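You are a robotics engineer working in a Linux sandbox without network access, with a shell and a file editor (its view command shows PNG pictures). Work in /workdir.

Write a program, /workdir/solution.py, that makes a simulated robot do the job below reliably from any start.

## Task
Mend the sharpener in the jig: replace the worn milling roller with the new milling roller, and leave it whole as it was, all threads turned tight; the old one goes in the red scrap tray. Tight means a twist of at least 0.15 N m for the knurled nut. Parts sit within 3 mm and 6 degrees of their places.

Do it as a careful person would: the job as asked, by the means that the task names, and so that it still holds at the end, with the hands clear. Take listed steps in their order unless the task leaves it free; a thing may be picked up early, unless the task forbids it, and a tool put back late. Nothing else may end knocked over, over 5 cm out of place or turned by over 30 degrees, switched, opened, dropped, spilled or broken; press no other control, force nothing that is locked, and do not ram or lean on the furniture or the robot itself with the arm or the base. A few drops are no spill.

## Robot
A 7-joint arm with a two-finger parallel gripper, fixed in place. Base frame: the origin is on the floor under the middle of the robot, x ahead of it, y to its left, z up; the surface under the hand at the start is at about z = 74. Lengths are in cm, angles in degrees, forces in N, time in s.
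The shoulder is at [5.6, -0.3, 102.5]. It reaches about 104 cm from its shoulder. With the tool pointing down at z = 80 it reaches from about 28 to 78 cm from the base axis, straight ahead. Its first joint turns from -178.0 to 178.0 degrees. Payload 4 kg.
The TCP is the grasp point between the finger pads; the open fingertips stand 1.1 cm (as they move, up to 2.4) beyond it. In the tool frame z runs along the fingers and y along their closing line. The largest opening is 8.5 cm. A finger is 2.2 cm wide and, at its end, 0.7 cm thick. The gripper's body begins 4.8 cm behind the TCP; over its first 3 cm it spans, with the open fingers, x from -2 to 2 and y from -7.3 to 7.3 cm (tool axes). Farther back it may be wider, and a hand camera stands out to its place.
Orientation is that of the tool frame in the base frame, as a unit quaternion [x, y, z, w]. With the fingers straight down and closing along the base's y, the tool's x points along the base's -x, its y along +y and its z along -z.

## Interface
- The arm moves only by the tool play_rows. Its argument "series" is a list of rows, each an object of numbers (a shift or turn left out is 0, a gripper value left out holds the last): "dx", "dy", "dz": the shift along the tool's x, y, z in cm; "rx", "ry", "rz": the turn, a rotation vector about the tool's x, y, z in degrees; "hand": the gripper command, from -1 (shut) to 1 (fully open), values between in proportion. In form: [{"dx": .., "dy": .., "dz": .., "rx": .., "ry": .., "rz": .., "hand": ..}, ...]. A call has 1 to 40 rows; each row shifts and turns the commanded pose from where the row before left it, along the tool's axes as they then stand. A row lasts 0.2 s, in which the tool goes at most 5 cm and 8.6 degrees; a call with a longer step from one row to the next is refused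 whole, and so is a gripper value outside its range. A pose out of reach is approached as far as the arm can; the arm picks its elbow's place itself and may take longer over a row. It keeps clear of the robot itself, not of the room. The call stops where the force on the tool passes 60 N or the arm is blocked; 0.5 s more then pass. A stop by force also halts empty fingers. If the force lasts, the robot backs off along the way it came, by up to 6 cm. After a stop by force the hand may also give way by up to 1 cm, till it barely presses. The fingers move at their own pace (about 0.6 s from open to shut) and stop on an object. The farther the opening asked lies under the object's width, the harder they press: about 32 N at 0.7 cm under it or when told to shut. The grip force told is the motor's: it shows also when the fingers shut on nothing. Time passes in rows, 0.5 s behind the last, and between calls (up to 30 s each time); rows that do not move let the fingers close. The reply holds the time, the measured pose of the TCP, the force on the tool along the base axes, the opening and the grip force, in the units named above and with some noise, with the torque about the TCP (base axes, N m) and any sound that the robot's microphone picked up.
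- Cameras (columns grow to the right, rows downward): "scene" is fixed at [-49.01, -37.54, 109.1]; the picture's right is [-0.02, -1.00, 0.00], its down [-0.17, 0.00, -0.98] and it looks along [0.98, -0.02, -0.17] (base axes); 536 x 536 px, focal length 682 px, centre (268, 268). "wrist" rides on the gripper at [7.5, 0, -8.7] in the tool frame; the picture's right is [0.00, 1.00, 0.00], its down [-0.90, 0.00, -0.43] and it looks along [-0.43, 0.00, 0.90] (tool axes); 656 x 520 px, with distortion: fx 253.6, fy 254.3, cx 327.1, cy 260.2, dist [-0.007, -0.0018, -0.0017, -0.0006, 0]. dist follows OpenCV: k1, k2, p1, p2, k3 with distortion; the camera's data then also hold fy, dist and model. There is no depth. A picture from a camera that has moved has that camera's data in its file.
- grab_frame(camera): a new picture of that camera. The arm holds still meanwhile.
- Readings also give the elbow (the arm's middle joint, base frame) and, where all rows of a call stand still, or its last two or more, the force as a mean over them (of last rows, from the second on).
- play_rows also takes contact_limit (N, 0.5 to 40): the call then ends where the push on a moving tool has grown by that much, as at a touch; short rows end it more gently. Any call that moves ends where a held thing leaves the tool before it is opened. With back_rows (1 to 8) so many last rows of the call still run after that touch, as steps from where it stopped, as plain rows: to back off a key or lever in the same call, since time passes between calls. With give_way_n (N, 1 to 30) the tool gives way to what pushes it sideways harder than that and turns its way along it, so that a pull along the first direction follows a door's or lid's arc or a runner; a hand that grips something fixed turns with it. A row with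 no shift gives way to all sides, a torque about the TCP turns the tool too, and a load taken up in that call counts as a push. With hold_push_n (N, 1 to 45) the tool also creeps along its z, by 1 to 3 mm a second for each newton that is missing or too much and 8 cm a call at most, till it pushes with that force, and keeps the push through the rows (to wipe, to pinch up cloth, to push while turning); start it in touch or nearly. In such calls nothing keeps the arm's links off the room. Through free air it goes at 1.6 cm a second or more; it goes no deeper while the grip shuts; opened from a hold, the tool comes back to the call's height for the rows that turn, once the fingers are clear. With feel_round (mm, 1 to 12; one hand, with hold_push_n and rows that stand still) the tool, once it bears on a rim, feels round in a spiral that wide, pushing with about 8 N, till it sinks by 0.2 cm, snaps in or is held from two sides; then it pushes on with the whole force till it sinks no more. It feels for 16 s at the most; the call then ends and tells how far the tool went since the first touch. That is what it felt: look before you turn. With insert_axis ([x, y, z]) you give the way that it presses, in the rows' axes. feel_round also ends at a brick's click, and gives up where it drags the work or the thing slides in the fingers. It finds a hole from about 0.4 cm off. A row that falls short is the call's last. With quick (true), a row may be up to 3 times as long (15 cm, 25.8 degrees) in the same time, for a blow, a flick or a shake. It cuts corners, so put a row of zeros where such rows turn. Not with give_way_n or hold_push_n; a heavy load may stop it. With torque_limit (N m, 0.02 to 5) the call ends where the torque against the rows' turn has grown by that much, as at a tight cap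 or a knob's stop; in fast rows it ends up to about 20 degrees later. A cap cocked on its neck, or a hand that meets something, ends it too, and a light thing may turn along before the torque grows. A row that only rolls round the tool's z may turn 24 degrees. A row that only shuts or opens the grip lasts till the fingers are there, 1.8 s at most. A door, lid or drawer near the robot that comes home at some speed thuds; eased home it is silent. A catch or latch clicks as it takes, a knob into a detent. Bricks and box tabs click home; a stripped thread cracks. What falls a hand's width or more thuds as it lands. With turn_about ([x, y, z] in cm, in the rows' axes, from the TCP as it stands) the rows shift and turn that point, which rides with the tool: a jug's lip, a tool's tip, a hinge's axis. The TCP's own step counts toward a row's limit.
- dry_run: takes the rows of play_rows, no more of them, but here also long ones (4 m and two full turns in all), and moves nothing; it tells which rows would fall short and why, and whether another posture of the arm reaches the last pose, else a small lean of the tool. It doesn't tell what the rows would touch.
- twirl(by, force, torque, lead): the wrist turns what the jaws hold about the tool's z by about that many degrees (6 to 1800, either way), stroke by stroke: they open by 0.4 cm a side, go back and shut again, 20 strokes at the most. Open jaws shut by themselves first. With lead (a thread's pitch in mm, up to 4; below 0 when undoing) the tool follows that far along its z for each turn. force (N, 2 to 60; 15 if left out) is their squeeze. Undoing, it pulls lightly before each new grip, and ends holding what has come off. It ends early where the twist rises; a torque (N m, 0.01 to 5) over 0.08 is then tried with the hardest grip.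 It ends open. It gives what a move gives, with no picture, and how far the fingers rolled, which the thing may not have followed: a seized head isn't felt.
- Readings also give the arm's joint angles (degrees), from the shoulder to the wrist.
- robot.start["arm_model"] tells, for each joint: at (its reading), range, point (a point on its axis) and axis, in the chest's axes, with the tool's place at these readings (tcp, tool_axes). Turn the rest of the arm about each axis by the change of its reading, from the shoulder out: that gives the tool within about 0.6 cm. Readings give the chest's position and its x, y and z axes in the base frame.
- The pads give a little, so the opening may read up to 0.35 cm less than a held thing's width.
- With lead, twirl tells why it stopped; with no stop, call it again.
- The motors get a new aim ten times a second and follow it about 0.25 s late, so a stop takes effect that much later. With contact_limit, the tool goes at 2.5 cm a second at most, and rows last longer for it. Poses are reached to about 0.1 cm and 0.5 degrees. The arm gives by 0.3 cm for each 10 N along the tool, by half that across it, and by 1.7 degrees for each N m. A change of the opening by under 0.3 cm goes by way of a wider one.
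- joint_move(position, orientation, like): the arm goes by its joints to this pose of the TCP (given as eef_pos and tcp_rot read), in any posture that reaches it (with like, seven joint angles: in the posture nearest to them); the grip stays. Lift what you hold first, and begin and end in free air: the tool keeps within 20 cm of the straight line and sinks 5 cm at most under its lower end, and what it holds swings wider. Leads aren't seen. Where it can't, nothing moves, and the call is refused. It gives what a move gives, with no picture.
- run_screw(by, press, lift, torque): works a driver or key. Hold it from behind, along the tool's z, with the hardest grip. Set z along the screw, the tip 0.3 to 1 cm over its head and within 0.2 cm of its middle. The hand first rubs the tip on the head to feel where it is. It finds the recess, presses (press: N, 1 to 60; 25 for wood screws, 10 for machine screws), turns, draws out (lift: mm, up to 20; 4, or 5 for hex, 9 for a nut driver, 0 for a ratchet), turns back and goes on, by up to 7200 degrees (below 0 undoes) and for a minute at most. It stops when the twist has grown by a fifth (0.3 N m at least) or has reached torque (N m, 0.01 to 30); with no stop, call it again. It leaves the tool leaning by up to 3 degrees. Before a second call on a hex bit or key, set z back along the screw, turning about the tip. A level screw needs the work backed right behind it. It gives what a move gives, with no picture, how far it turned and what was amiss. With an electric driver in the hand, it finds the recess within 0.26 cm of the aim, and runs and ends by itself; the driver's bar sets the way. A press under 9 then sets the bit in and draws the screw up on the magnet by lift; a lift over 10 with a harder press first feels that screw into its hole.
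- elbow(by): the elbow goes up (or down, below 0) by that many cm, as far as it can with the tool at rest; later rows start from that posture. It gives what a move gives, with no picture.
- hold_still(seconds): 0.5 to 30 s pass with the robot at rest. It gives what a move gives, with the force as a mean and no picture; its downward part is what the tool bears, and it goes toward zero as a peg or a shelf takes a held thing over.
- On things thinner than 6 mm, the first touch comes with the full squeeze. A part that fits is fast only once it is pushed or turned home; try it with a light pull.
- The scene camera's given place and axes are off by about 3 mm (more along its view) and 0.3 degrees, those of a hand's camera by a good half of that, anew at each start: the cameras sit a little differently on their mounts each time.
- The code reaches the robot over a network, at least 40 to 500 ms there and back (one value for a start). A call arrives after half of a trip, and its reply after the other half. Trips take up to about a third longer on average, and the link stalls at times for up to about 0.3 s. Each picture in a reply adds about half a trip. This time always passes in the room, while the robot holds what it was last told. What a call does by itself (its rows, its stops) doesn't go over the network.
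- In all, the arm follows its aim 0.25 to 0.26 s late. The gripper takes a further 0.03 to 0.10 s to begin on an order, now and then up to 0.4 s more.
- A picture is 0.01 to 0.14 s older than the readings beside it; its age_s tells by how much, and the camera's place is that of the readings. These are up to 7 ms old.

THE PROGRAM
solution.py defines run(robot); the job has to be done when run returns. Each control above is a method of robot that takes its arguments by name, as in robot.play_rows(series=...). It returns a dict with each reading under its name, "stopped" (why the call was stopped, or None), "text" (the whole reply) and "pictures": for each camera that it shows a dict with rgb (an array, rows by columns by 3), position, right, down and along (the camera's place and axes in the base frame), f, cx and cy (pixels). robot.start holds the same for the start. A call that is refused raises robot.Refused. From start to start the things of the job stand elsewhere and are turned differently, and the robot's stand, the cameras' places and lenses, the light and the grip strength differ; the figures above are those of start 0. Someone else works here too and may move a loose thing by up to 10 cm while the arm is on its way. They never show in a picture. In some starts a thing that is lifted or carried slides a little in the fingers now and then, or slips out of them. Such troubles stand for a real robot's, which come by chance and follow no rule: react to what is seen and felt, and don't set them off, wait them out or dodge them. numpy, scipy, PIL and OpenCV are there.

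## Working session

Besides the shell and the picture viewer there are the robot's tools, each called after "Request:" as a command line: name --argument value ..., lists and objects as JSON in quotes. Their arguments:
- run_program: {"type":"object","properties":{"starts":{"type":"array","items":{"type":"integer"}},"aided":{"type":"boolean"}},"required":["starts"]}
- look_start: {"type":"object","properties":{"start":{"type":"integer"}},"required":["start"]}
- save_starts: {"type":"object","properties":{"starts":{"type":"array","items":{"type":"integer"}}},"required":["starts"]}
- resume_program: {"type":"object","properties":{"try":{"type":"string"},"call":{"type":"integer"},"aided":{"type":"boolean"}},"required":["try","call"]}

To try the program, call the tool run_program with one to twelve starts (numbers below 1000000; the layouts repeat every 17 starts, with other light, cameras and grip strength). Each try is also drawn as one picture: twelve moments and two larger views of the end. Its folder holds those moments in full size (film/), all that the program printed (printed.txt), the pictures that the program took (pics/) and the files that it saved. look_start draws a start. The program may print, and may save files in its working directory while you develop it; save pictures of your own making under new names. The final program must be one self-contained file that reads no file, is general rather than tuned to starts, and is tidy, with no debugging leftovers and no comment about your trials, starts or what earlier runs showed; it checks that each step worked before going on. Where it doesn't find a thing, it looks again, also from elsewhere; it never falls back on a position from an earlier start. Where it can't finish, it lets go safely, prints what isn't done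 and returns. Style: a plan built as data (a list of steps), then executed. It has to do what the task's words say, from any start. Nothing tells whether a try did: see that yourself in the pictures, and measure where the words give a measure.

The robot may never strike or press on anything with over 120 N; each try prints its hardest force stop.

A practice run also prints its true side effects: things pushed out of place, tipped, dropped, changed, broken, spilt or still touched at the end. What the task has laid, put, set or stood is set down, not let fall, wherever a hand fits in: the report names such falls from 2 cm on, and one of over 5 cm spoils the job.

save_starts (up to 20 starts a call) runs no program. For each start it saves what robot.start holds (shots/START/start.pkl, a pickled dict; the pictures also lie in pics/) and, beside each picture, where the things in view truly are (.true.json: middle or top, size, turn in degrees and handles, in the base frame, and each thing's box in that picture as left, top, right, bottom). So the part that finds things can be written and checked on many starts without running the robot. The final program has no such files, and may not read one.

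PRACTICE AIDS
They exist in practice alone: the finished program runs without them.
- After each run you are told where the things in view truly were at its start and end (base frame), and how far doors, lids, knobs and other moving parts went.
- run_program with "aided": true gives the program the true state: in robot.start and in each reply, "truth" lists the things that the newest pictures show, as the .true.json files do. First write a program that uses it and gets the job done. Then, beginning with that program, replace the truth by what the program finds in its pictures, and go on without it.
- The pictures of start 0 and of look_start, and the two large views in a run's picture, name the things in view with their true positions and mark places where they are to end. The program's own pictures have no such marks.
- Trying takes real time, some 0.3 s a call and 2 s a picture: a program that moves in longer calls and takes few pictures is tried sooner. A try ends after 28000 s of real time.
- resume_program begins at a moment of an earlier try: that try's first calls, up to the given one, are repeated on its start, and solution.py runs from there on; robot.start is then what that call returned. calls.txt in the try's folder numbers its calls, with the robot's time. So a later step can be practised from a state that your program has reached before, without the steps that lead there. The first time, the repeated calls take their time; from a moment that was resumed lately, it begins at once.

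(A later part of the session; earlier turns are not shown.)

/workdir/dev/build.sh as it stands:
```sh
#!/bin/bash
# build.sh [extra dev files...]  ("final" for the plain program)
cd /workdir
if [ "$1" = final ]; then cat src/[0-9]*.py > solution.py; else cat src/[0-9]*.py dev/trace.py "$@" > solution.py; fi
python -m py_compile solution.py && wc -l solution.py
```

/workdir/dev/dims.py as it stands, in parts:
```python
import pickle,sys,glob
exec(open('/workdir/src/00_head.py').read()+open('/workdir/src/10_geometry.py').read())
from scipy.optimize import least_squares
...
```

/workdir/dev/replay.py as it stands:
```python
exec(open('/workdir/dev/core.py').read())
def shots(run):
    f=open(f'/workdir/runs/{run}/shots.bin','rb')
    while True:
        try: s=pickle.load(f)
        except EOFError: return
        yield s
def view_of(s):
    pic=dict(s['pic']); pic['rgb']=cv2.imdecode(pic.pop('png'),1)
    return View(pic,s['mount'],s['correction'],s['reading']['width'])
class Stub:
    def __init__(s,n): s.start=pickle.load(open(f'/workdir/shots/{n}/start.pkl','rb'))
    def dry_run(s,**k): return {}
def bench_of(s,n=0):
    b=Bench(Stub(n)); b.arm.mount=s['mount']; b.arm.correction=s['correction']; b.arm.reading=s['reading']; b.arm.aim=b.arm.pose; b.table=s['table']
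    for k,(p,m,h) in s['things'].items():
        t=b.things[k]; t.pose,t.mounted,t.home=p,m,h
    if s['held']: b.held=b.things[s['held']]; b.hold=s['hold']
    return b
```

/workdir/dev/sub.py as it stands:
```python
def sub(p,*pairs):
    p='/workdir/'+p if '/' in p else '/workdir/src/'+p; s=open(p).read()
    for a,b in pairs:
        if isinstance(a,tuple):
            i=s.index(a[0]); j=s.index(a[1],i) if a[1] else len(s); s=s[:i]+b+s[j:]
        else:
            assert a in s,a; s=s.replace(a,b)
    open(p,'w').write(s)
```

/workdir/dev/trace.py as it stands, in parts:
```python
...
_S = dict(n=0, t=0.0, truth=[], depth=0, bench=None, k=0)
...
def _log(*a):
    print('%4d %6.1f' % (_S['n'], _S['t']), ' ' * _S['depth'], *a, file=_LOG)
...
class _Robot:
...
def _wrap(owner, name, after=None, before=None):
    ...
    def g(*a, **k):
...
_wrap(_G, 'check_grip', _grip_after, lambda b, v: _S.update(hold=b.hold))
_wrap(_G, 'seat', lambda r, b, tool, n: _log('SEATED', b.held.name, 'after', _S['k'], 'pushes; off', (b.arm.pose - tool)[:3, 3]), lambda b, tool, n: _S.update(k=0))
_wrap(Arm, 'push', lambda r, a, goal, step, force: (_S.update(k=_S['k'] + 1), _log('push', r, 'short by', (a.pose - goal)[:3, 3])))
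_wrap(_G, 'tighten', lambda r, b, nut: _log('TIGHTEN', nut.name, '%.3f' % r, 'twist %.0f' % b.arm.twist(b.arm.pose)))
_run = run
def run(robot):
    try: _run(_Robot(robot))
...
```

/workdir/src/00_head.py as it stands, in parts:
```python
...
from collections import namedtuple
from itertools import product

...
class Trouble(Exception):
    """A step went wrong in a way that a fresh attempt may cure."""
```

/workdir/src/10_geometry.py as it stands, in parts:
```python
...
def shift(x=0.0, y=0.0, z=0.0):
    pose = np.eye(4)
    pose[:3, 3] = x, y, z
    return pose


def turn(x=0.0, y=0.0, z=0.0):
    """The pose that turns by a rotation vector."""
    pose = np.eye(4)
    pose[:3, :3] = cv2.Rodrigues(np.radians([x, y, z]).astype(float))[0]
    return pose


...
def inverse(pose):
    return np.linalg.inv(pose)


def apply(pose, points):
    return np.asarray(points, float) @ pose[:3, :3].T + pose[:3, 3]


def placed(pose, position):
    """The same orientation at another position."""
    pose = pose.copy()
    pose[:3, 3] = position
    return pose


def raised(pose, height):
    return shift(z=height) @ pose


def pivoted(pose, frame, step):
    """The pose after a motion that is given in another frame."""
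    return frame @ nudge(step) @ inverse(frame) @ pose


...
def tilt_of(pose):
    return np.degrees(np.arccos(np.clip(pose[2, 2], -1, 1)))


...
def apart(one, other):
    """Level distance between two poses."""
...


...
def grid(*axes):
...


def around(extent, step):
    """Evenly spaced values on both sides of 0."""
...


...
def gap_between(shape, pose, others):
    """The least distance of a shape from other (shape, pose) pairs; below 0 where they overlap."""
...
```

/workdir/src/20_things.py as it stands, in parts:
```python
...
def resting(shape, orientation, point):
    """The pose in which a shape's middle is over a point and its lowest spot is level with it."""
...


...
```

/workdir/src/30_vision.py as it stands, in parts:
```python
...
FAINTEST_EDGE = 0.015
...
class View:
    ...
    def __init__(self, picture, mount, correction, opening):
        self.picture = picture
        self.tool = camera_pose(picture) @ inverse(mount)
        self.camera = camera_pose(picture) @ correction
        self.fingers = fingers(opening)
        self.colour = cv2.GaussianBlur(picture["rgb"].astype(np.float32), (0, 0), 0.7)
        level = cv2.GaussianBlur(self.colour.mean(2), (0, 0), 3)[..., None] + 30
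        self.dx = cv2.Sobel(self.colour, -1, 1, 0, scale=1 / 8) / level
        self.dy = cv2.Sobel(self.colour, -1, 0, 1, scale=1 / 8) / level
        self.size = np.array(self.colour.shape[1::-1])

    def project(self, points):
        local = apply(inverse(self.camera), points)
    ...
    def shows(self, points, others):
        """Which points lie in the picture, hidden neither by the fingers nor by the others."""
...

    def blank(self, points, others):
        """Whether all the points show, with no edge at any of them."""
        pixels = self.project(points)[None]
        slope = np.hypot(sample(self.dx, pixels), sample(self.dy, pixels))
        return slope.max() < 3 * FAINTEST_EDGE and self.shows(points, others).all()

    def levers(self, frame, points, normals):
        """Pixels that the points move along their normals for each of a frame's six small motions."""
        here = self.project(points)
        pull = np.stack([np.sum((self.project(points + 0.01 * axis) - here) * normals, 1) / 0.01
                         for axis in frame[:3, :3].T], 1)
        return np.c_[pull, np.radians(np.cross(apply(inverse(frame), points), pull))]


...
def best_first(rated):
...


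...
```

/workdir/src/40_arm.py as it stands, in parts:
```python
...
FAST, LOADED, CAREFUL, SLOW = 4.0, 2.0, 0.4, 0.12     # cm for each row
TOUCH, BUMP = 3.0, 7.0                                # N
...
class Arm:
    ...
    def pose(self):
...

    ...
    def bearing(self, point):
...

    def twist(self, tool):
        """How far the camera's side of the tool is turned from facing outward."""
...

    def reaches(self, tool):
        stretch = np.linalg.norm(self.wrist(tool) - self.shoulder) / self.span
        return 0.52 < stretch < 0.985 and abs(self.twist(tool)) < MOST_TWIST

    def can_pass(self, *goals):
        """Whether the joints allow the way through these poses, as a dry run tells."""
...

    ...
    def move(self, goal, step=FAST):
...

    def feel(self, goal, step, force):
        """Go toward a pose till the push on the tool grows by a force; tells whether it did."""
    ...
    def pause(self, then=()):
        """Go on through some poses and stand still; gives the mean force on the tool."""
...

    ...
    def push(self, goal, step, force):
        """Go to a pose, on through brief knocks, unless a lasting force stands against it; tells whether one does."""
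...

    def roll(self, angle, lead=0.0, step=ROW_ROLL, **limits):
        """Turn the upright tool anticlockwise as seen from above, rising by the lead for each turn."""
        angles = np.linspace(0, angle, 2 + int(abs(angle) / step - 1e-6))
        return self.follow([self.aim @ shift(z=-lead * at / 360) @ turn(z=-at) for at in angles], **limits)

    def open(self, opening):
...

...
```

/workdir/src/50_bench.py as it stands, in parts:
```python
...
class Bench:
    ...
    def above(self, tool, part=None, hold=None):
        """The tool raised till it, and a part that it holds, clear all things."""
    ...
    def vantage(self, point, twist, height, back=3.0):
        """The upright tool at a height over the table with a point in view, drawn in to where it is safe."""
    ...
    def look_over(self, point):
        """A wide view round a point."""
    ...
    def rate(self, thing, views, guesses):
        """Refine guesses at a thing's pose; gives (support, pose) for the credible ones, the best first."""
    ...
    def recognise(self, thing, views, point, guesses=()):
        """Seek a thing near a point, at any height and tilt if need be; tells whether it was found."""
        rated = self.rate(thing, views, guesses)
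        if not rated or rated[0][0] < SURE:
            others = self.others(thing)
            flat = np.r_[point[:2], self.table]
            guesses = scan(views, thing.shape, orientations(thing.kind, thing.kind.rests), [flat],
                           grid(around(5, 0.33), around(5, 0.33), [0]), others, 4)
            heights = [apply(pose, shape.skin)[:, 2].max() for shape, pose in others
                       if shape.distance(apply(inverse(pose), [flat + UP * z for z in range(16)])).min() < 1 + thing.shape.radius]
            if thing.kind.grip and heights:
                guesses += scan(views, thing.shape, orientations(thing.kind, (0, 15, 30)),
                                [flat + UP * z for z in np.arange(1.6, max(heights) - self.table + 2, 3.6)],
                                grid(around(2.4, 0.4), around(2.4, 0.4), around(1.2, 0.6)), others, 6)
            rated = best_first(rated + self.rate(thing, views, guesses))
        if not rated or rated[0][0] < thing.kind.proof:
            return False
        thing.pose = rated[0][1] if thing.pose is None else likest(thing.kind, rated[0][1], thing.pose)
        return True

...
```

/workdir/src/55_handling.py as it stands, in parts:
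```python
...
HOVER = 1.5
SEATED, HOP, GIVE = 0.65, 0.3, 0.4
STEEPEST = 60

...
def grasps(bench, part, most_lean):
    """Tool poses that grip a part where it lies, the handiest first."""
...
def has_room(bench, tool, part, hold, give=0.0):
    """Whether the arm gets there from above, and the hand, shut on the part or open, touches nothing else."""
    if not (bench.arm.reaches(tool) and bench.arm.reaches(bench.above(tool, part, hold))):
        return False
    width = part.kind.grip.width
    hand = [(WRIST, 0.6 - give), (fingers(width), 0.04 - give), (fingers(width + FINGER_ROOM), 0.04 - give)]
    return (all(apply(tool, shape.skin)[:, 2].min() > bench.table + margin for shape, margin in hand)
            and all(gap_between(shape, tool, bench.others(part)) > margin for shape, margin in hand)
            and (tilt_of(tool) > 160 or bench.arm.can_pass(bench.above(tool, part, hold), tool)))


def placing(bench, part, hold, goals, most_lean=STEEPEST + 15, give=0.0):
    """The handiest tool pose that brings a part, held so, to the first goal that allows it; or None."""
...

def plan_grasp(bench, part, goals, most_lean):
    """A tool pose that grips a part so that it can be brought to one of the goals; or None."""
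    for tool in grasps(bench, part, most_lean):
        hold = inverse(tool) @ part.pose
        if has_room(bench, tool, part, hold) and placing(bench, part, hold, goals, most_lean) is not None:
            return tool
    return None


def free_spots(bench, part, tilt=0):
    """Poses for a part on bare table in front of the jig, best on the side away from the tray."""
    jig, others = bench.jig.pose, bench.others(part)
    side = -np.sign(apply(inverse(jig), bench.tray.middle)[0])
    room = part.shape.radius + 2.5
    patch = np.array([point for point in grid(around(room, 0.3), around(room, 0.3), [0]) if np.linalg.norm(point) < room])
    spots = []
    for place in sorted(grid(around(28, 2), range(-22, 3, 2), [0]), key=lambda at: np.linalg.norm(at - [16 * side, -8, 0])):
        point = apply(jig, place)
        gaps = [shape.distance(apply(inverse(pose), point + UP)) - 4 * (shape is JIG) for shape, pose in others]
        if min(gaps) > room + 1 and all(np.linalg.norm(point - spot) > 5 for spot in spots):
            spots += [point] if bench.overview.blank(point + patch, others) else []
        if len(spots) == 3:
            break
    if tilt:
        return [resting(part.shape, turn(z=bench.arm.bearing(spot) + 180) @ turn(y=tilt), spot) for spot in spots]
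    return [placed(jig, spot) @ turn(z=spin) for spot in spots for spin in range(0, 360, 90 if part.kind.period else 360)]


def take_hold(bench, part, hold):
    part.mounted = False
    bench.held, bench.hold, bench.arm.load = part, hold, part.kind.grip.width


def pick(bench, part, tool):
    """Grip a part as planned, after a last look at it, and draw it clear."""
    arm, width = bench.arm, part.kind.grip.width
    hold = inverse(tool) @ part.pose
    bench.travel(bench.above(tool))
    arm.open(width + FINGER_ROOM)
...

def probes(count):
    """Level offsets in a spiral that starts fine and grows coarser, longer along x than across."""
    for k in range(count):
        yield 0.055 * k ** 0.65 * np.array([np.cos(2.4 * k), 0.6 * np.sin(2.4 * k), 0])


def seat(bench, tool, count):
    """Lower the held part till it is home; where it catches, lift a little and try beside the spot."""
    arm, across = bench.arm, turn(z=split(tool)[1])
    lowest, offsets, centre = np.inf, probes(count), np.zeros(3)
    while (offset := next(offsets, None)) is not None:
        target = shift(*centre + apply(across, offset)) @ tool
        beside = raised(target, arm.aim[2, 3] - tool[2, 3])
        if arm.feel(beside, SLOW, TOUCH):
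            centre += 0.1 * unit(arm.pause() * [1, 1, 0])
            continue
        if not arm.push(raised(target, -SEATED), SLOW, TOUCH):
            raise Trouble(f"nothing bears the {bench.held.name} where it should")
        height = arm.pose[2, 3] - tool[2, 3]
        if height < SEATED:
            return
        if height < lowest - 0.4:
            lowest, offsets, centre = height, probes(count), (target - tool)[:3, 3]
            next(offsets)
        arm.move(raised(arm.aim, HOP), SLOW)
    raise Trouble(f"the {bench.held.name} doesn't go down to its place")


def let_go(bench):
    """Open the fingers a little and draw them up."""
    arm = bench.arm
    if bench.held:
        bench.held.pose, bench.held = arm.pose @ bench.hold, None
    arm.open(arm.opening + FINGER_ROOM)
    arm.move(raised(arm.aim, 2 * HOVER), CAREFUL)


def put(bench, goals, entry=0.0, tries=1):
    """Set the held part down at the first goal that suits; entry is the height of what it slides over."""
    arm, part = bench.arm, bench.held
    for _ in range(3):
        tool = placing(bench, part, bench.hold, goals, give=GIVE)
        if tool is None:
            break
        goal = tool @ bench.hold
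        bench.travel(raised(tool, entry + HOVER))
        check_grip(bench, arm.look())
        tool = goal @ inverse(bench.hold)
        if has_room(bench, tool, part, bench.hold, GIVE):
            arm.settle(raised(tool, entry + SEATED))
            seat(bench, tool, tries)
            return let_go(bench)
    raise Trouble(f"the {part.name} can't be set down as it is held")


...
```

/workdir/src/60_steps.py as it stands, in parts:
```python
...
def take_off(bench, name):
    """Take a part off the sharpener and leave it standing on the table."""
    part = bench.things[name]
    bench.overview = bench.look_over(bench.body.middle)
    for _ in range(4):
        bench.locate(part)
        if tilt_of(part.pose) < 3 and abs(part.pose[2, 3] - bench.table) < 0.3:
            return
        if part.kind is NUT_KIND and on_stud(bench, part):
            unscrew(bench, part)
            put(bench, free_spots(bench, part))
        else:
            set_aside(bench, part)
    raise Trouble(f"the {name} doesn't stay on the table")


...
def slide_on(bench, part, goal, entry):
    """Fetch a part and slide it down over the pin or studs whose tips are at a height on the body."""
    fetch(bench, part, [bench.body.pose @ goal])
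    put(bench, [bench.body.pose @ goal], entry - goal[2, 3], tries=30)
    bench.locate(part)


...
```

```bash
cd /workdir; python - <<'EOF'
exec(open('/workdir/dev/sub.py').read())
sub('30_vision.py',(('    def blank(self','    def levers'),'''    def plain_areas(self, points):
        """For each point, the number of the edgeless area of the picture in which it lies; 0 on an edge."""
        if self.areas is None:
            self.areas = ndimage.label(np.hypot(self.dx, self.dy).max(2) < 3 * FAINTEST_EDGE)[0]
        columns, rows = np.clip(np.rint(self.project(points)), 0, self.size - 1).astype(int).T
        return self.areas[rows, columns]

'''),("        self.size = np.array(self.colour.shape[1::-1])\n","        self.size = np.array(self.colour.shape[1::-1])\n        self.areas = None\n"))
sub('40_arm.py',("0.52 < stretch","0.44 < stretch"),
("    def roll(self",'''    def wiggle(self, point, size=0.16):
        """Rub what the tool holds round and twist it to and fro about the plumb line through a point."""
        phase = np.linspace(0, 8 * np.pi, 37)
        steps = np.c_[np.cos(phase), np.sin(phase), np.zeros((len(phase), 3)), 8 * np.sin(1.6 * phase)]
        steps *= size * np.sqrt(np.abs(np.sin(phase / 8)))[:, None]
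        self.pause([pivoted(raised(self.aim, -0.1), shift(*point), step) for step in steps])

    def roll(self'''))
sub('55_handling.py',
("SEATED, HOP, GIVE = 0.65, 0.3, 0.4\n","SEATED, HOP, GIVE = 0.65, 0.6, 0.4\nSPACING = 3.5\n"),
('''    return (all(apply(tool, shape.skin)[:, 2].min() > bench.table + margin for shape, margin in hand)
            and all(gap_between(shape, tool, bench.others(part)) > margin for shape, margin in hand)
            and (tilt_of(tool) > 160 or bench.arm.can_pass(bench.above(tool, part, hold), tool)))
''','''    return (all(apply(tool, shape.skin)[:, 2].min() > bench.table + margin for shape, margin in hand)
            and all(gap_between(shape, tool, bench.others(part)) > margin for shape, margin in hand)
            and (tilt_of(tool) > 160 or bench.arm.can_pass(bench.above(tool, part, hold), tool)))
'''),
(('def plan_grasp','def take_hold'),'''def plan_grasp(bench, part, goals, most_lean):
    """A tool pose that grips a part so that it can be brought to one of the goals; or None."""
    for tool in grasps(bench, part, most_lean) if goals else []:
        hold = inverse(tool) @ part.pose
        if placing(bench, part, hold, goals, most_lean) is not None and has_room(bench, tool, part, hold):
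            return tool
    return None


def survey_table(bench):
    """Take the wide view from which free spots are chosen."""
    bench.overview = bench.look_over(beside_jig(bench, 9, -7))


def beside_jig(bench, aside, ahead):
    """A point of the table, so far to the side away from the tray and so far ahead of the jig."""
    side = -np.sign(apply(inverse(bench.jig.pose), bench.tray.middle)[0])
    return apply(bench.jig.pose, [side * aside, ahead, 0])


def free_spots(bench, part, tilt=0):
    """Poses for a part on bare table: for plates best beside the jig, for small parts in front of it."""
    jig, view, others = bench.jig.pose, bench.overview, bench.others(part)
    wish = beside_jig(bench, 17, -2) if part.kind.period else beside_jig(bench, 0, -14)
    points = apply(jig, grid(around(28, 2), range(-20, 3, 2), [0]))
    table = 1 + np.bincount(view.plain_areas(points))[1:].argmax()
    half = np.ptp(part.shape.skin, axis=0)[:2] / 2 + 1.5 if tilt == 0 else [part.shape.radius + 1.5] * 2
    patch = apply(placed(jig, 0), grid(around(half[0], 0.3), around(half[1], 0.3), [0]))
    spots = []
    for point in sorted(points, key=lambda at: np.linalg.norm(at - wish)):
        spot = resting(part.shape, turn(z=bench.arm.bearing(point) + 180) @ turn(y=tilt) if tilt else placed(jig, 0), point)
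        if (len(spots) < 4 and all(apart(spot, other) > 4.5 for other in spots) and np.all(view.plain_areas(point + patch) == table)
                and gap_between(part.shape, spot, others) > SPACING and view.shows(point + patch, others).all()):
            spots.append(spot)
    return [spot @ turn(z=spin) for spot in spots for spin in ((0, 180) if part.kind.period else (0,))]


'''),
(('def probes','def let_go'),'''def probes(count):
    """Level offsets in a widening spiral."""
    return (0.17 * np.sqrt(k) * np.array([np.cos(2.4 * k), np.sin(2.4 * k), 0]) for k in range(count))


def lower(bench, tool):
    """Lower the held part till something bears it; gives how far the tool then is above its goal."""
    if not bench.arm.push(raised(tool, -SEATED), SLOW, TOUCH):
        raise Trouble(f"nothing bears the {bench.held.name} where it should")
    return bench.arm.pose[2, 3] - tool[2, 3]


def seat(bench, tool):
    """Lower the held part till it is home; where it catches, wiggle it, and then try beside the spot."""
    arm, lowest, centre, offsets = bench.arm, np.inf, tool, probes(PROBES)
    while (offset := next(offsets, None)) is not None:
        target = shift(*offset) @ centre
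        if arm.feel(raised(target, arm.aim[2, 3] - tool[2, 3]), SLOW, TOUCH):
            continue
        before, height = np.inf, lower(bench, target)
        while SEATED < height < before - 0.2:
            arm.wiggle((arm.aim @ bench.hold)[:3, 3])
            before, height = height, lower(bench, target)
        if height <= SEATED:
            return
        if height < lowest - 0.4:
            lowest, centre, offsets = height, target, islice(probes(PROBES), 1, None)
        arm.move(raised(arm.aim, HOP), SLOW)
    raise Trouble(f"the {bench.held.name} doesn't go down to its place")


'''),
("SPACING = 3.5\n","SPACING, PROBES = 3.5, 9\n"),
("def put(bench, goals, entry=0.0, tries=1):","def put(bench, goals, entry=0.0):"),
('''            seat(bench, tool, tries)
''','''            if entry:
                seat(bench, tool)
            elif lower(bench, tool) > SEATED:
                raise Trouble(f"something is under the {part.name}")
'''))
sub('00_head.py',("import product","import islice, product"))
sub('60_steps.py',("bench.overview = bench.look_over(bench.body.middle)","survey_table(bench)"),(", tries=30",""))
sub('50_bench.py',("            rated = best_first(rated + self.rate(thing, views, guesses))\n",
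"            rated = best_first(rated + [(score - NOVELTY, pose) for score, pose in self.rate(thing, views, guesses)])\n"))
EOF
grep -n "NOVELTY\|SURE" src/*.py
```

```text
src/50_bench.py:10:SURE = 0.72
src/50_bench.py:132:        if not rated or rated[0][0] < SURE:
src/50_bench.py:143:            rated = best_first(rated + [(score - NOVELTY, pose) for score, pose in self.rate(thing, views, guesses)])
```

```bash
cd /workdir; python - <<'EOF'
exec(open('/workdir/dev/sub.py').read())
sub('50_bench.py',("            rated = best_first(rated + [(score - NOVELTY, pose) for score, pose in self.rate(thing, views, guesses)])\n",
"""            expected = rated[0][0] + TRUST if rated and rated[0][0] >= thing.kind.proof else 0
            rated = [rival for rival in self.rate(thing, views, guesses) if rival[0] > expected] or rated
"""),("SURE = 0.72\n","SURE, TRUST = 0.72, 0.15\n"))
sub('dev/trace.py',("lambda r, b, tool, n: _log('SEATED'","lambda r, b, tool: _log('SEATED'"),("lambda b, tool, n: _S.update(k=0)","lambda b, tool: _S.update(k=0)"),
 ("_run = run\n","_wrap(Arm, 'wiggle', lambda r, a, *p: _log('wiggle'))\n_run = run\n"))
EOF
cat > dev/t7.py <<'EOF'
exec(open('/workdir/dev/replay.py').read())
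ims=[]
for n in (3,4,5,6,9,11):
    S=[s for s in shots(f'015_start{n}') if s['cam']=='wrist' and s['reading']['eef_pos'][2]>104]
    s=[x for x in S if x['things']['roller holder'][0] is not None][0]; v=view_of(s); b=bench_of(s,n); b.overview=v
    t0=time.time()
    for name in ('first nut','second nut','top','ring gear'):
        p=b.things[name]; g=free_spots(b,p); tool=plan_grasp(b,p,g,60)
        print(n,name,len(g),[apply(inverse(b.jig.pose),x[:3,3])[:2].round() for x in g[::2 if p.kind.period else 1]],None if tool is None else (round(180-tilt_of(tool)),round(b.arm.twist(tool))),'%.1f'%(time.time()-t0))
        if g: p.pose=g[0]; p.mounted=False
    print('   ',[round(b.arm.twist(b.arm.aim))], b.vantage(beside_jig(b,9,-7),145,32,0)[:3,3]-beside_jig(b,9,-7))
EOF
python dev/t7.py
```

```text
3 first nut 4 [array([ -0., -14.]), array([ -4., -18.]), array([ -4., -10.]), array([  4., -18.])] (0, 133) 0.1
3 second nut 4 [array([ -6., -16.]), array([  6., -16.]), array([ -6., -10.]), array([  6., -10.])] (0, 141) 0.2
3 top 2 [array([-18.,  -2.])] (0, 105) 0.5
3 ring gear 0 [] None 0.6
    [145] [ 0.  0. 32.]
4 first nut 4 [array([ -0., -14.]), array([  4., -18.]), array([ -4., -18.]), array([  4., -10.])] (0, -135) 0.1
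4 second nut 4 [array([  6., -16.]), array([ -6., -16.]), array([  6., -10.]), array([ -6., -10.])] (0, -128) 0.2
4 top 2 [array([-18.,   0.])] (0, 102) 0.5
4 ring gear 0 [] None 0.8
    [145] [ 0.  0. 32.]
5 first nut 4 [array([ -0., -14.]), array([ -4., -10.]), array([  4., -18.]), array([  4., -10.])] (0, 137) 0.1
5 second nut 4 [array([  6., -12.]), array([ -6., -16.]), array([  6., -18.]), array([ -6., -10.])] (0, 145) 0.2
5 top 8 [array([-18.,  -2.]), array([-22.,   2.]), array([ 16., -16.]), array([ 22., -16.])] (0, 93) 0.6
5 ring gear 4 [array([ 16., -16.]), array([ 22., -16.])] (0, 93) 0.9
    [145] [ 0.  0. 32.]
6 first nut 4 [array([  0., -14.]), array([ -4., -10.]), array([ -4., -18.]), array([  4., -18.])] (0, 149) 0.1
6 second nut 4 [array([ -6., -16.]), array([  6., -12.]), array([ -6., -10.]), array([  6., -18.])] (0, 126) 0.2
6 top 8 [array([-18.,  -2.]), array([-18.,  -8.]), array([-22.,   2.]), array([ 10., -16.])] (0, 93) 0.5
6 ring gear 2 [array([ 10., -16.])] (0, 93) 0.7
    [145] [ 0.  0. 32.]
9 first nut 4 [array([  0., -14.]), array([  4., -18.]), array([ -4., -10.]), array([ -4., -18.])] (0, 135) 0.1
9 second nut 4 [array([ -6., -12.]), array([  6., -18.]), array([ -6., -18.]), array([-12., -14.])] (0, 142) 0.2
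9 top 6 [array([-18.,  -2.]), array([-22.,   2.]), array([24., -8.])] (0, 102) 0.5
9 ring gear 2 [array([24., -8.])] (0, 102) 0.7
    [145] [ 0.  0. 32.]
11 first nut 4 [array([ -0., -14.]), array([ -4., -10.]), array([  4., -18.]), array([ -4., -18.])] (0, 140) 0.1
11 second nut 4 [array([  6., -16.]), array([ -6., -12.]), array([ -6., -18.]), array([-12., -14.])] (0, 148) 0.2
11 top 8 [array([-18.,  -2.]), array([-22.,   2.]), array([24., -6.]), array([ 22., -16.])] (0, 99) 0.5
11 ring gear 4 [array([24., -6.]), array([ 22., -16.])] (0, 99) 0.8
    [145] [ 0.  0. 32.]
```

```bash
cd /workdir; ls shots; dev/build.sh
```

```text
0
1
10
11
12
13
14
15
16
2
3
4
5
6
7
8
9
1483 solution.py
```

Request:
run_program --starts '[1,2,3,4,7,8,10,12,13,14,15,16]' --aided true

```text
start 1: the program ran to its end; ended at 1381 s after 692 calls; force stops 0; side effects: none; picture: runs/017_start1/film.png
truly, at the start (base frame, cm): new milling roller middle [23.8, -54.3, 78.3], turned -102.0 degrees; ring gear middle [43.1, -41.7, 85.3], turned -135.0 degrees; sharpener top middle [43.1, -41.7, 87.0], turned -135.0 degrees; knurled nut middle [46.0, -38.9, 88.3], turned -135.0 degrees; knurled nut middle [40.3, -44.5, 88.3], turned -135.0 degrees; worn milling roller middle [42.4, -40.9, 83.6], turned -135.0 degrees; red scrap tray top [33.2, -60.1, 74.4], turned -135.0 degrees; sharpener body middle [43.1, -41.7, 81.5], turned -135.0 degrees
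truly, at the end (base frame, cm): new milling roller middle [42.3, -41.0, 83.6], turned -79.0 degrees; ring gear middle [43.1, -41.8, 85.3], turned -135.0 degrees; sharpener top middle [43.1, -41.8, 87.0], turned -135.0 degrees; knurled nut middle [46.0, -39.0, 88.3], turned 53.0 degrees; knurled nut middle [40.3, -44.6, 88.3], turned 39.0 degrees; worn milling roller middle [33.2, -60.1, 77.3], turned -153.0 degrees; red scrap tray top [33.2, -60.1, 74.4], turned -135.0 degrees; scrap tray middle [33.2, -60.1, 75.4], turned -135.0 degrees; roller holder middle [23.9, -54.3, 75.6], turned -102.0 degrees; sharpener body middle [43.1, -41.8, 81.5], turned -135.0 degrees; leaflet middle [72.5, -56.3, 87.3], turned -147.0 degrees
The sharpener is mended.

start 2: the program ran to its end; ended at 694 s after 427 calls; force stops 0; side effects: sm ring on the floor; picture: runs/017_start2/film.png
truly, at the start (base frame, cm): new milling roller middle [24.7, -48.4, 78.3], turned -110.0 degrees; ring gear middle [43.1, -48.8, 85.3], turned -135.0 degrees; sharpener top middle [43.1, -48.8, 87.0], turned -135.0 degrees; knurled nut middle [46.0, -46.0, 88.3], turned -135.0 degrees; knurled nut middle [40.3, -51.6, 88.3], turned -135.0 degrees; worn milling roller middle [42.4, -48.0, 83.6], turned -135.0 degrees; red scrap tray top [33.2, -67.2, 74.4], turned -135.0 degrees; roller holder middle [24.7, -48.4, 75.6], turned -110.0 degrees
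truly, at the end (base frame, cm): new milling roller middle [24.7, -48.4, 78.3], turned -110.0 degrees; sharpener top middle [52.4, -32.4, 75.3], turned -128.0 degrees; knurled nut middle [33.2, -38.9, 75.2], turned -7.0 degrees; knurled nut middle [38.8, -35.9, 75.2], turned 17.0 degrees; worn milling roller middle [42.3, -48.0, 83.6], turned -135.0 degrees; sharpener body middle [43.1, -48.8, 81.5], turned -135.0 degrees; roller holder middle [24.7, -48.4, 75.6], turned -110.0 degrees; scrap tray middle [33.2, -67.2, 75.4], turned -135.0 degrees; leaflet middle [64.4, -74.0, 87.3], turned -132.0 degrees
take off the top: the part slipped out of the fingers
take off the ring gear: the part slipped out of the fingers
take off the ring gear: the ring gear can't be gripped where it lies
take off the ring gear: the ring gear can't be gripped where it lies
take off the ring gear: the ring gear can't be gripped where it lies
take off the ring gear: the ring gear can't be gripped where it lies
take off the ring gear: the ring gear can't be gripped where it lies
Not done: take off the ring gear; find the worn roller; put the worn roller in the tray; put in the new roller; put on the ring gear; put on the top; screw on the first nut; screw on the second nut; see that the worn roller is still in the tray

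start 3: the program ran to its end; ended at 1623 s after 820 calls; force stops 0; side effects: none; picture: runs/017_start3/film.png
truly, at the start (base frame, cm): new milling roller middle [11.3, -47.1, 78.3], turned -135.0 degrees; ring gear middle [32.5, -45.2, 85.3], turned -135.0 degrees; sharpener top middle [32.5, -45.2, 87.0], turned -135.0 degrees; knurled nut middle [35.4, -42.4, 88.3], turned -135.0 degrees; knurled nut middle [29.7, -48.1, 88.3], turned -135.0 degrees; worn milling roller middle [31.8, -44.5, 83.6], turned -135.0 degrees; red scrap tray top [22.6, -63.6, 74.4], turned -135.0 degrees; sharpener body middle [32.5, -45.2, 81.5], turned -135.0 degrees; roller holder middle [11.3, -47.1, 75.6], turned -135.0 degrees
truly, at the end (base frame, cm): new milling roller middle [31.7, -44.4, 83.6], turned -118.0 degrees; ring gear middle [32.5, -45.2, 85.3], turned -135.0 degrees; sharpener top middle [32.5, -45.3, 87.0], turned -135.0 degrees; knurled nut middle [35.4, -42.5, 88.3], turned -79.0 degrees; knurled nut middle [29.7, -48.0, 88.3], turned 109.0 degrees; worn milling roller middle [22.7, -63.5, 77.3], turned -165.0 degrees; red scrap tray top [22.6, -63.6, 74.4], turned -135.0 degrees; scrap tray middle [22.6, -63.6, 75.4], turned -135.0 degrees; sharpener body middle [32.5, -45.3, 81.5], turned -136.0 degrees; roller holder middle [11.3, -47.0, 75.6], turned -135.0 degrees; leaflet middle [56.1, -52.0, 87.3], turned -135.0 degrees
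put on the ring gear: the part slipped out of the fingers
screw on the first nut: the first nut is no longer where it was
The sharpener is mended.

start 4: the program ran to its end; ended at 358 s after 127 calls; force stops 0; side effects: none; picture: runs/017_start4/film.png
truly, at the start (base frame, cm): new milling roller middle [22.7, -56.8, 78.3], turned -100.0 degrees; ring gear middle [39.6, -52.3, 85.3], turned -135.0 degrees; sharpener top middle [39.6, -52.3, 87.0], turned -135.0 degrees; knurled nut middle [42.4, -49.5, 88.3], turned -135.0 degrees; knurled nut middle [36.8, -55.1, 88.3], turned -135.0 degrees; worn milling roller middle [38.8, -51.5, 83.6], turned -135.0 degrees; red scrap tray top [29.7, -70.7, 74.4], turned -135.0 degrees
truly, at the end (base frame, cm): new milling roller middle [22.7, -56.8, 78.3], turned -100.0 degrees; ring gear middle [39.6, -52.4, 85.3], turned -135.0 degrees; sharpener top middle [39.6, -52.4, 87.0], turned -135.0 degrees; knurled nut middle [29.6, -56.0, 75.2], turned -174.0 degrees; knurled nut middle [36.8, -55.2, 88.3], turned -135.0 degrees; worn milling roller middle [38.8, -51.6, 83.6], turned -135.0 degrees; red scrap tray top [29.7, -70.7, 74.4], turned -135.0 degrees; roller holder middle [22.7, -56.8, 75.6], turned -100.0 degrees; sharpener body middle [39.6, -52.4, 81.5], turned -135.0 degrees; scrap tray middle [29.7, -70.7, 75.4], turned -135.0 degrees; leaflet middle [61.5, -57.4, 87.3], turned -131.0 degrees
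take off the first nut: the part slipped out of the fingers
take off the first nut: the first nut can't be gripped where it lies
take off the first nut: the first nut can't be gripped where it lies
take off the first nut: the first nut can't be gripped where it lies
take off the first nut: the first nut can't be gripped where it lies
take off the first nut: the first nut can't be gripped where it lies
Not done: take off the first nut; take off the second nut; take off the top; take off the ring gear; find the worn roller; put the worn roller in the tray; put in the new roller; put on the ring gear; put on the top; screw on the first nut; screw on the second nut; see that the worn roller is still in the tray

start 7: the program ran to its end; ended at 1200 s after 1480 calls; force stops 0; side effects: sm nut1 on the floor; picture: runs/017_start7/film.png
truly, at the start (base frame, cm): new milling roller middle [31.2, -59.5, 78.3], turned -104.0 degrees; ring gear middle [50.2, -48.8, 85.3], turned -135.0 degrees; sharpener top middle [50.2, -48.8, 87.0], turned -135.0 degrees; knurled nut middle [53.0, -46.0, 88.3], turned -135.0 degrees; knurled nut middle [47.4, -51.6, 88.3], turned -135.0 degrees; worn milling roller middle [49.4, -48.0, 83.6], turned -135.0 degrees; red scrap tray top [40.3, -67.2, 74.4], turned -135.0 degrees; sharpener body middle [50.2, -48.8, 81.5], turned -135.0 degrees; roller holder middle [31.2, -59.5, 75.6], turned -104.0 degrees
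truly, at the end (base frame, cm): new milling roller middle [31.2, -59.5, 78.3], turned -104.0 degrees; ring gear middle [50.2, -48.8, 85.3], turned -135.0 degrees; sharpener top middle [50.2, -48.8, 87.0], turned -135.0 degrees; knurled nut middle [40.3, -38.8, 75.2], turned -1.0 degrees; worn milling roller middle [49.4, -48.0, 83.6], turned -135.0 degrees; red scrap tray top [40.3, -67.2, 74.4], turned -135.0 degrees; sharpener body middle [50.2, -48.8, 81.5], turned -135.0 degrees; scrap tray middle [40.3, -67.2, 75.4], turned -135.0 degrees; roller holder middle [31.2, -59.5, 75.6], turned -104.0 degrees; leaflet middle [66.7, -74.2, 87.3], turned -142.0 degrees
take off the second nut: the part slipped out of the fingers
take off the second nut: the second nut can't be gripped where it lies
take off the second nut: the second nut can't be gripped where it lies
take off the second nut: the second nut can't be gripped where it lies
take off the second nut: the second nut can't be gripped where it lies
take off the second nut: the second nut can't be gripped where it lies
Not done: take off the second nut; take off the top; take off the ring gear; find the worn roller; put the worn roller in the tray; put in the new roller; put on the ring gear; put on the top; screw on the first nut; screw on the second nut; see that the worn roller is still in the tray

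start 8: the program ran to its end; ended at 1451 s after 2019 calls; force stops 0; side effects: sm nut0 on the floor; picture: runs/017_start8/film.png
truly, at the start (base frame, cm): new milling roller middle [17.6, -52.5, 78.3], turned -133.0 degrees; ring gear middle [36.1, -55.9, 85.3], turned -135.0 degrees; sharpener top middle [36.1, -55.9, 87.0], turned -135.0 degrees; knurled nut middle [38.9, -53.0, 88.3], turned -135.0 degrees; knurled nut middle [33.2, -58.7, 88.3], turned -135.0 degrees; worn milling roller middle [35.3, -55.1, 83.6], turned -135.0 degrees; red scrap tray top [26.2, -74.2, 74.4], turned -135.0 degrees; roller holder middle [17.6, -52.5, 75.6], turned -133.0 degrees
truly, at the end (base frame, cm): new milling roller middle [35.3, -55.0, 83.6], turned -107.0 degrees; ring gear middle [36.1, -55.8, 85.3], turned -135.0 degrees; sharpener top middle [36.1, -55.8, 87.0], turned -135.0 degrees; knurled nut middle [-51.3, -5.8, 1.2], turned -145.0 degrees; knurled nut middle [29.0, -40.2, 75.2], turned 4.0 degrees; worn milling roller middle [26.3, -74.2, 77.3], turned 159.0 degrees; red scrap tray top [26.2, -74.2, 74.4], turned -135.0 degrees; sharpener body middle [36.1, -55.8, 81.5], turned -135.0 degrees; roller holder middle [17.6, -52.5, 75.6], turned -133.0 degrees; scrap tray middle [26.2, -74.2, 75.4], turned -135.0 degrees; leaflet middle [54.5, -80.3, 87.3], turned -119.0 degrees
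put the worn roller in the tray: the worn roller isn't in the tray
screw on the first nut: the first nut isn't on its stud
screw on the first nut: the first nut can't be gripped where it lies
screw on the first nut: the first nut can't be gripped where it lies
screw on the first nut: the first nut can't be gripped where it lies
screw on the first nut: the first nut can't be gripped where it lies
screw on the first nut: the first nut can't be gripped where it lies
Not done: screw on the first nut; screw on the second nut; see that the worn roller is still in the tray

start 10: the program ran to its end; ended at 1816 s after 1020 calls; force stops 0; side effects: none; picture: runs/017_start10/film.png
truly, at the start (base frame, cm): new milling roller middle [29.0, -43.1, 78.3], turned -112.0 degrees; ring gear middle [43.1, -48.8, 85.3], turned -135.0 degrees; sharpener top middle [43.1, -48.8, 87.0], turned -135.0 degrees; knurled nut middle [46.0, -46.0, 88.3], turned -135.0 degrees; knurled nut middle [40.3, -51.6, 88.3], turned -135.0 degrees; worn milling roller middle [42.4, -48.0, 83.6], turned -135.0 degrees; red scrap tray top [33.2, -67.2, 74.4], turned -135.0 degrees; sharpener body middle [43.1, -48.8, 81.5], turned -135.0 degrees; roller holder middle [29.0, -43.1, 75.6], turned -112.0 degrees
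truly, at the end (base frame, cm): new milling roller middle [42.3, -48.1, 83.6], turned 177.0 degrees; ring gear middle [43.1, -48.7, 85.3], turned -136.0 degrees; sharpener top middle [43.1, -48.8, 87.0], turned -136.0 degrees; knurled nut middle [46.0, -46.0, 88.3], turned -44.0 degrees; knurled nut middle [40.3, -51.6, 88.3], turned -77.0 degrees; worn milling roller middle [33.2, -67.2, 77.3], turned -135.0 degrees; red scrap tray top [33.2, -67.2, 74.4], turned -135.0 degrees; scrap tray middle [33.2, -67.2, 75.4], turned -135.0 degrees; sharpener body middle [43.1, -48.8, 81.5], turned -136.0 degrees; roller holder middle [29.1, -43.1, 75.6], turned -112.0 degrees; leaflet middle [59.4, -75.3, 87.3], turned -133.0 degrees
screw on the second nut: the part slipped out of the fingers
The sharpener is mended.

start 12: the program ran to its end; ended at 1813 s after 962 calls; force stops 0; side effects: none; picture: runs/017_start12/film.png
truly, at the start (base frame, cm): new milling roller middle [20.5, -57.4, 78.3], turned -138.0 degrees; ring gear middle [36.1, -55.9, 85.3], turned -135.0 degrees; sharpener top middle [36.1, -55.9, 87.0], turned -135.0 degrees; knurled nut middle [38.9, -53.0, 88.3], turned -135.0 degrees; knurled nut middle [33.2, -58.7, 88.3], turned -135.0 degrees; worn milling roller middle [35.3, -55.1, 83.6], turned -135.0 degrees; red scrap tray top [26.2, -74.2, 74.4], turned -135.0 degrees; roller holder middle [20.5, -57.4, 75.6], turned -138.0 degrees
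truly, at the end (base frame, cm): new milling roller middle [35.3, -55.1, 83.6], turned -16.0 degrees; ring gear middle [36.1, -55.9, 85.3], turned -136.0 degrees; sharpener top middle [36.1, -55.9, 87.0], turned -136.0 degrees; knurled nut middle [38.9, -53.1, 88.3], turned -32.0 degrees; knurled nut middle [33.2, -58.7, 88.3], turned -71.0 degrees; worn milling roller middle [25.9, -74.4, 77.3], turned -136.0 degrees; red scrap tray top [26.2, -74.2, 74.4], turned -135.0 degrees; sharpener body middle [36.0, -55.9, 81.5], turned -136.0 degrees; scrap tray middle [26.2, -74.2, 75.4], turned -135.0 degrees; roller holder middle [20.5, -57.4, 75.6], turned -138.0 degrees; leaflet middle [58.1, -77.4, 87.3], turned -124.0 degrees
The sharpener is mended.

start 13: the program ran to its end; ended at 1452 s after 791 calls; force stops 0; side effects: none; picture: runs/017_start13/film.png
truly, at the start (base frame, cm): new milling roller middle [31.8, -53.4, 78.3], turned -125.0 degrees; ring gear middle [46.7, -52.3, 85.3], turned -135.0 degrees; sharpener top middle [46.7, -52.3, 87.0], turned -135.0 degrees; knurled nut middle [49.5, -49.5, 88.3], turned -135.0 degrees; knurled nut middle [43.8, -55.2, 88.3], turned -135.0 degrees; worn milling roller middle [45.9, -51.5, 83.6], turned -135.0 degrees; red scrap tray top [36.8, -70.7, 74.4], turned -135.0 degrees; sharpener body middle [46.7, -52.3, 81.5], turned -135.0 degrees
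truly, at the end (base frame, cm): new milling roller middle [45.8, -51.5, 83.6], turned 166.0 degrees; ring gear middle [46.6, -52.4, 85.3], turned -136.0 degrees; sharpener top middle [46.6, -52.4, 87.0], turned -136.0 degrees; knurled nut middle [49.5, -49.5, 88.3], turned -76.0 degrees; knurled nut middle [43.8, -55.1, 88.3], turned -56.0 degrees; worn milling roller middle [36.7, -70.8, 77.3], turned 155.0 degrees; red scrap tray top [36.8, -70.7, 74.4], turned -135.0 degrees; sharpener body middle [46.6, -52.3, 81.5], turned -136.0 degrees; roller holder middle [31.9, -53.4, 75.6], turned -125.0 degrees; scrap tray middle [36.8, -70.7, 75.4], turned -135.0 degrees; leaflet middle [66.8, -74.9, 87.3], turned -134.0 degrees
take off the top: the part slipped out of the fingers
The sharpener is mended.

start 14: the program ran to its end; ended at 1432 s after 1903 calls; force stops 0; side effects: none; picture: runs/017_start14/film.png
truly, at the start (base frame, cm): new milling roller middle [34.8, -36.4, 78.3], turned -160.0 degrees; ring gear middle [50.2, -41.7, 85.3], turned -135.0 degrees; sharpener top middle [50.2, -41.7, 87.0], turned -135.0 degrees; knurled nut middle [53.0, -38.9, 88.3], turned -135.0 degrees; knurled nut middle [47.4, -44.5, 88.3], turned -135.0 degrees; worn milling roller middle [49.4, -40.9, 83.6], turned -135.0 degrees; red scrap tray top [40.3, -60.1, 74.4], turned -135.0 degrees; roller holder middle [34.8, -36.4, 75.6], turned -160.0 degrees; sharpener body middle [50.2, -41.7, 81.5], turned -135.0 degrees
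truly, at the end (base frame, cm): new milling roller middle [49.4, -40.9, 83.6], turned -165.0 degrees; ring gear middle [50.1, -41.7, 85.3], turned -135.0 degrees; sharpener top middle [50.1, -41.7, 87.0], turned -135.0 degrees; knurled nut middle [19.2, -48.5, 75.2], turned -67.0 degrees; knurled nut middle [47.3, -27.4, 75.2], turned 18.0 degrees; worn milling roller middle [40.4, -60.1, 77.3], turned -153.0 degrees; red scrap tray top [40.3, -60.1, 74.4], turned -135.0 degrees; sharpener body middle [50.1, -41.7, 81.5], turned -135.0 degrees; roller holder middle [34.8, -36.4, 75.6], turned -160.0 degrees; scrap tray middle [40.3, -60.1, 75.4], turned -135.0 degrees; leaflet middle [79.3, -58.3, 87.3], turned -143.0 degrees
screw on the first nut: the first nut isn't on its stud
screw on the first nut: the first nut can't be gripped where it lies
screw on the first nut: the first nut can't be gripped where it lies
screw on the first nut: the first nut can't be gripped where it lies
screw on the first nut: the first nut can't be gripped where it lies
screw on the first nut: the first nut can't be gripped where it lies
Not done: screw on the first nut; screw on the second nut; see that the worn roller is still in the tray

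start 15: the program ran to its end; ended at 1530 s after 806 calls; force stops 0; side effects: none; picture: runs/017_start15/film.png
truly, at the start (base frame, cm): new milling roller middle [19.5, -54.9, 78.3], turned -146.0 degrees; ring gear middle [36.1, -55.9, 85.3], turned -135.0 degrees; sharpener top middle [36.1, -55.9, 87.0], turned -135.0 degrees; knurled nut middle [38.9, -53.0, 88.3], turned -135.0 degrees; knurled nut middle [33.2, -58.7, 88.3], turned -135.0 degrees; worn milling roller middle [35.3, -55.1, 83.6], turned -135.0 degrees; red scrap tray top [26.2, -74.2, 74.4], turned -135.0 degrees
truly, at the end (base frame, cm): new milling roller middle [35.3, -55.1, 83.6], turned 142.0 degrees; ring gear middle [36.1, -55.8, 85.3], turned -136.0 degrees; sharpener top middle [36.1, -55.8, 87.0], turned -136.0 degrees; knurled nut middle [38.9, -53.1, 88.3], turned -34.0 degrees; knurled nut middle [33.2, -58.6, 88.3], turned 31.0 degrees; worn milling roller middle [25.8, -74.6, 77.3], turned -142.0 degrees; red scrap tray top [26.2, -74.2, 74.4], turned -135.0 degrees; sharpener body middle [36.1, -55.8, 81.5], turned -136.0 degrees; scrap tray middle [26.2, -74.2, 75.4], turned -135.0 degrees; roller holder middle [19.4, -54.9, 75.6], turned -146.0 degrees; leaflet middle [57.4, -80.9, 87.3], turned -116.0 degrees
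put on the top: the top is no longer where it was
The sharpener is mended.

start 16: the program ran to its end; ended at 829 s after 546 calls; force stops 0; side effects: none; picture: runs/017_start16/film.png
truly, at the start (base frame, cm): new milling roller middle [23.5, -54.7, 78.3], turned -129.0 degrees; ring gear middle [43.1, -55.9, 85.3], turned -135.0 degrees; sharpener top middle [43.1, -55.9, 87.0], turned -135.0 degrees; knurled nut middle [46.0, -53.0, 88.3], turned -135.0 degrees; knurled nut middle [40.3, -58.7, 88.3], turned -135.0 degrees; worn milling roller middle [42.4, -55.1, 83.6], turned -135.0 degrees; red scrap tray top [33.2, -74.2, 74.4], turned -135.0 degrees
truly, at the end (base frame, cm): new milling roller middle [23.5, -54.5, 78.3], turned -128.0 degrees; ring gear middle [45.6, -33.0, 74.4], turned -134.0 degrees; sharpener top middle [52.8, -40.1, 75.3], turned -135.0 degrees; knurled nut middle [33.0, -46.1, 75.2], turned -2.0 degrees; knurled nut middle [37.4, -41.7, 75.2], turned -1.0 degrees; worn milling roller middle [23.0, -60.0, 74.7], turned -134.0 degrees; red scrap tray top [33.2, -74.3, 74.4], turned -135.0 degrees; roller holder middle [23.5, -54.5, 75.6], turned -129.0 degrees; sharpener body middle [43.1, -55.9, 81.5], turned -135.0 degrees; scrap tray middle [33.2, -74.3, 75.4], turned -135.0 degrees; leaflet middle [51.7, -79.0, 87.3], turned -135.0 degrees
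put the worn roller in the tray: something is under the worn roller
put the worn roller in the tray: the part slipped out of the fingers
put the worn roller in the tray: the worn roller can't be gripped where it lies
put the worn roller in the tray: the part slipped out of the fingers
put the worn roller in the tray: the worn roller can't be gripped where it lies
put the worn roller in the tray: the worn roller can't be gripped where it lies
Not done: put the worn roller in the tray; put in the new roller; put on the ring gear; put on the top; screw on the first nut; screw on the second nut; see that the worn roller is still in the tray
```

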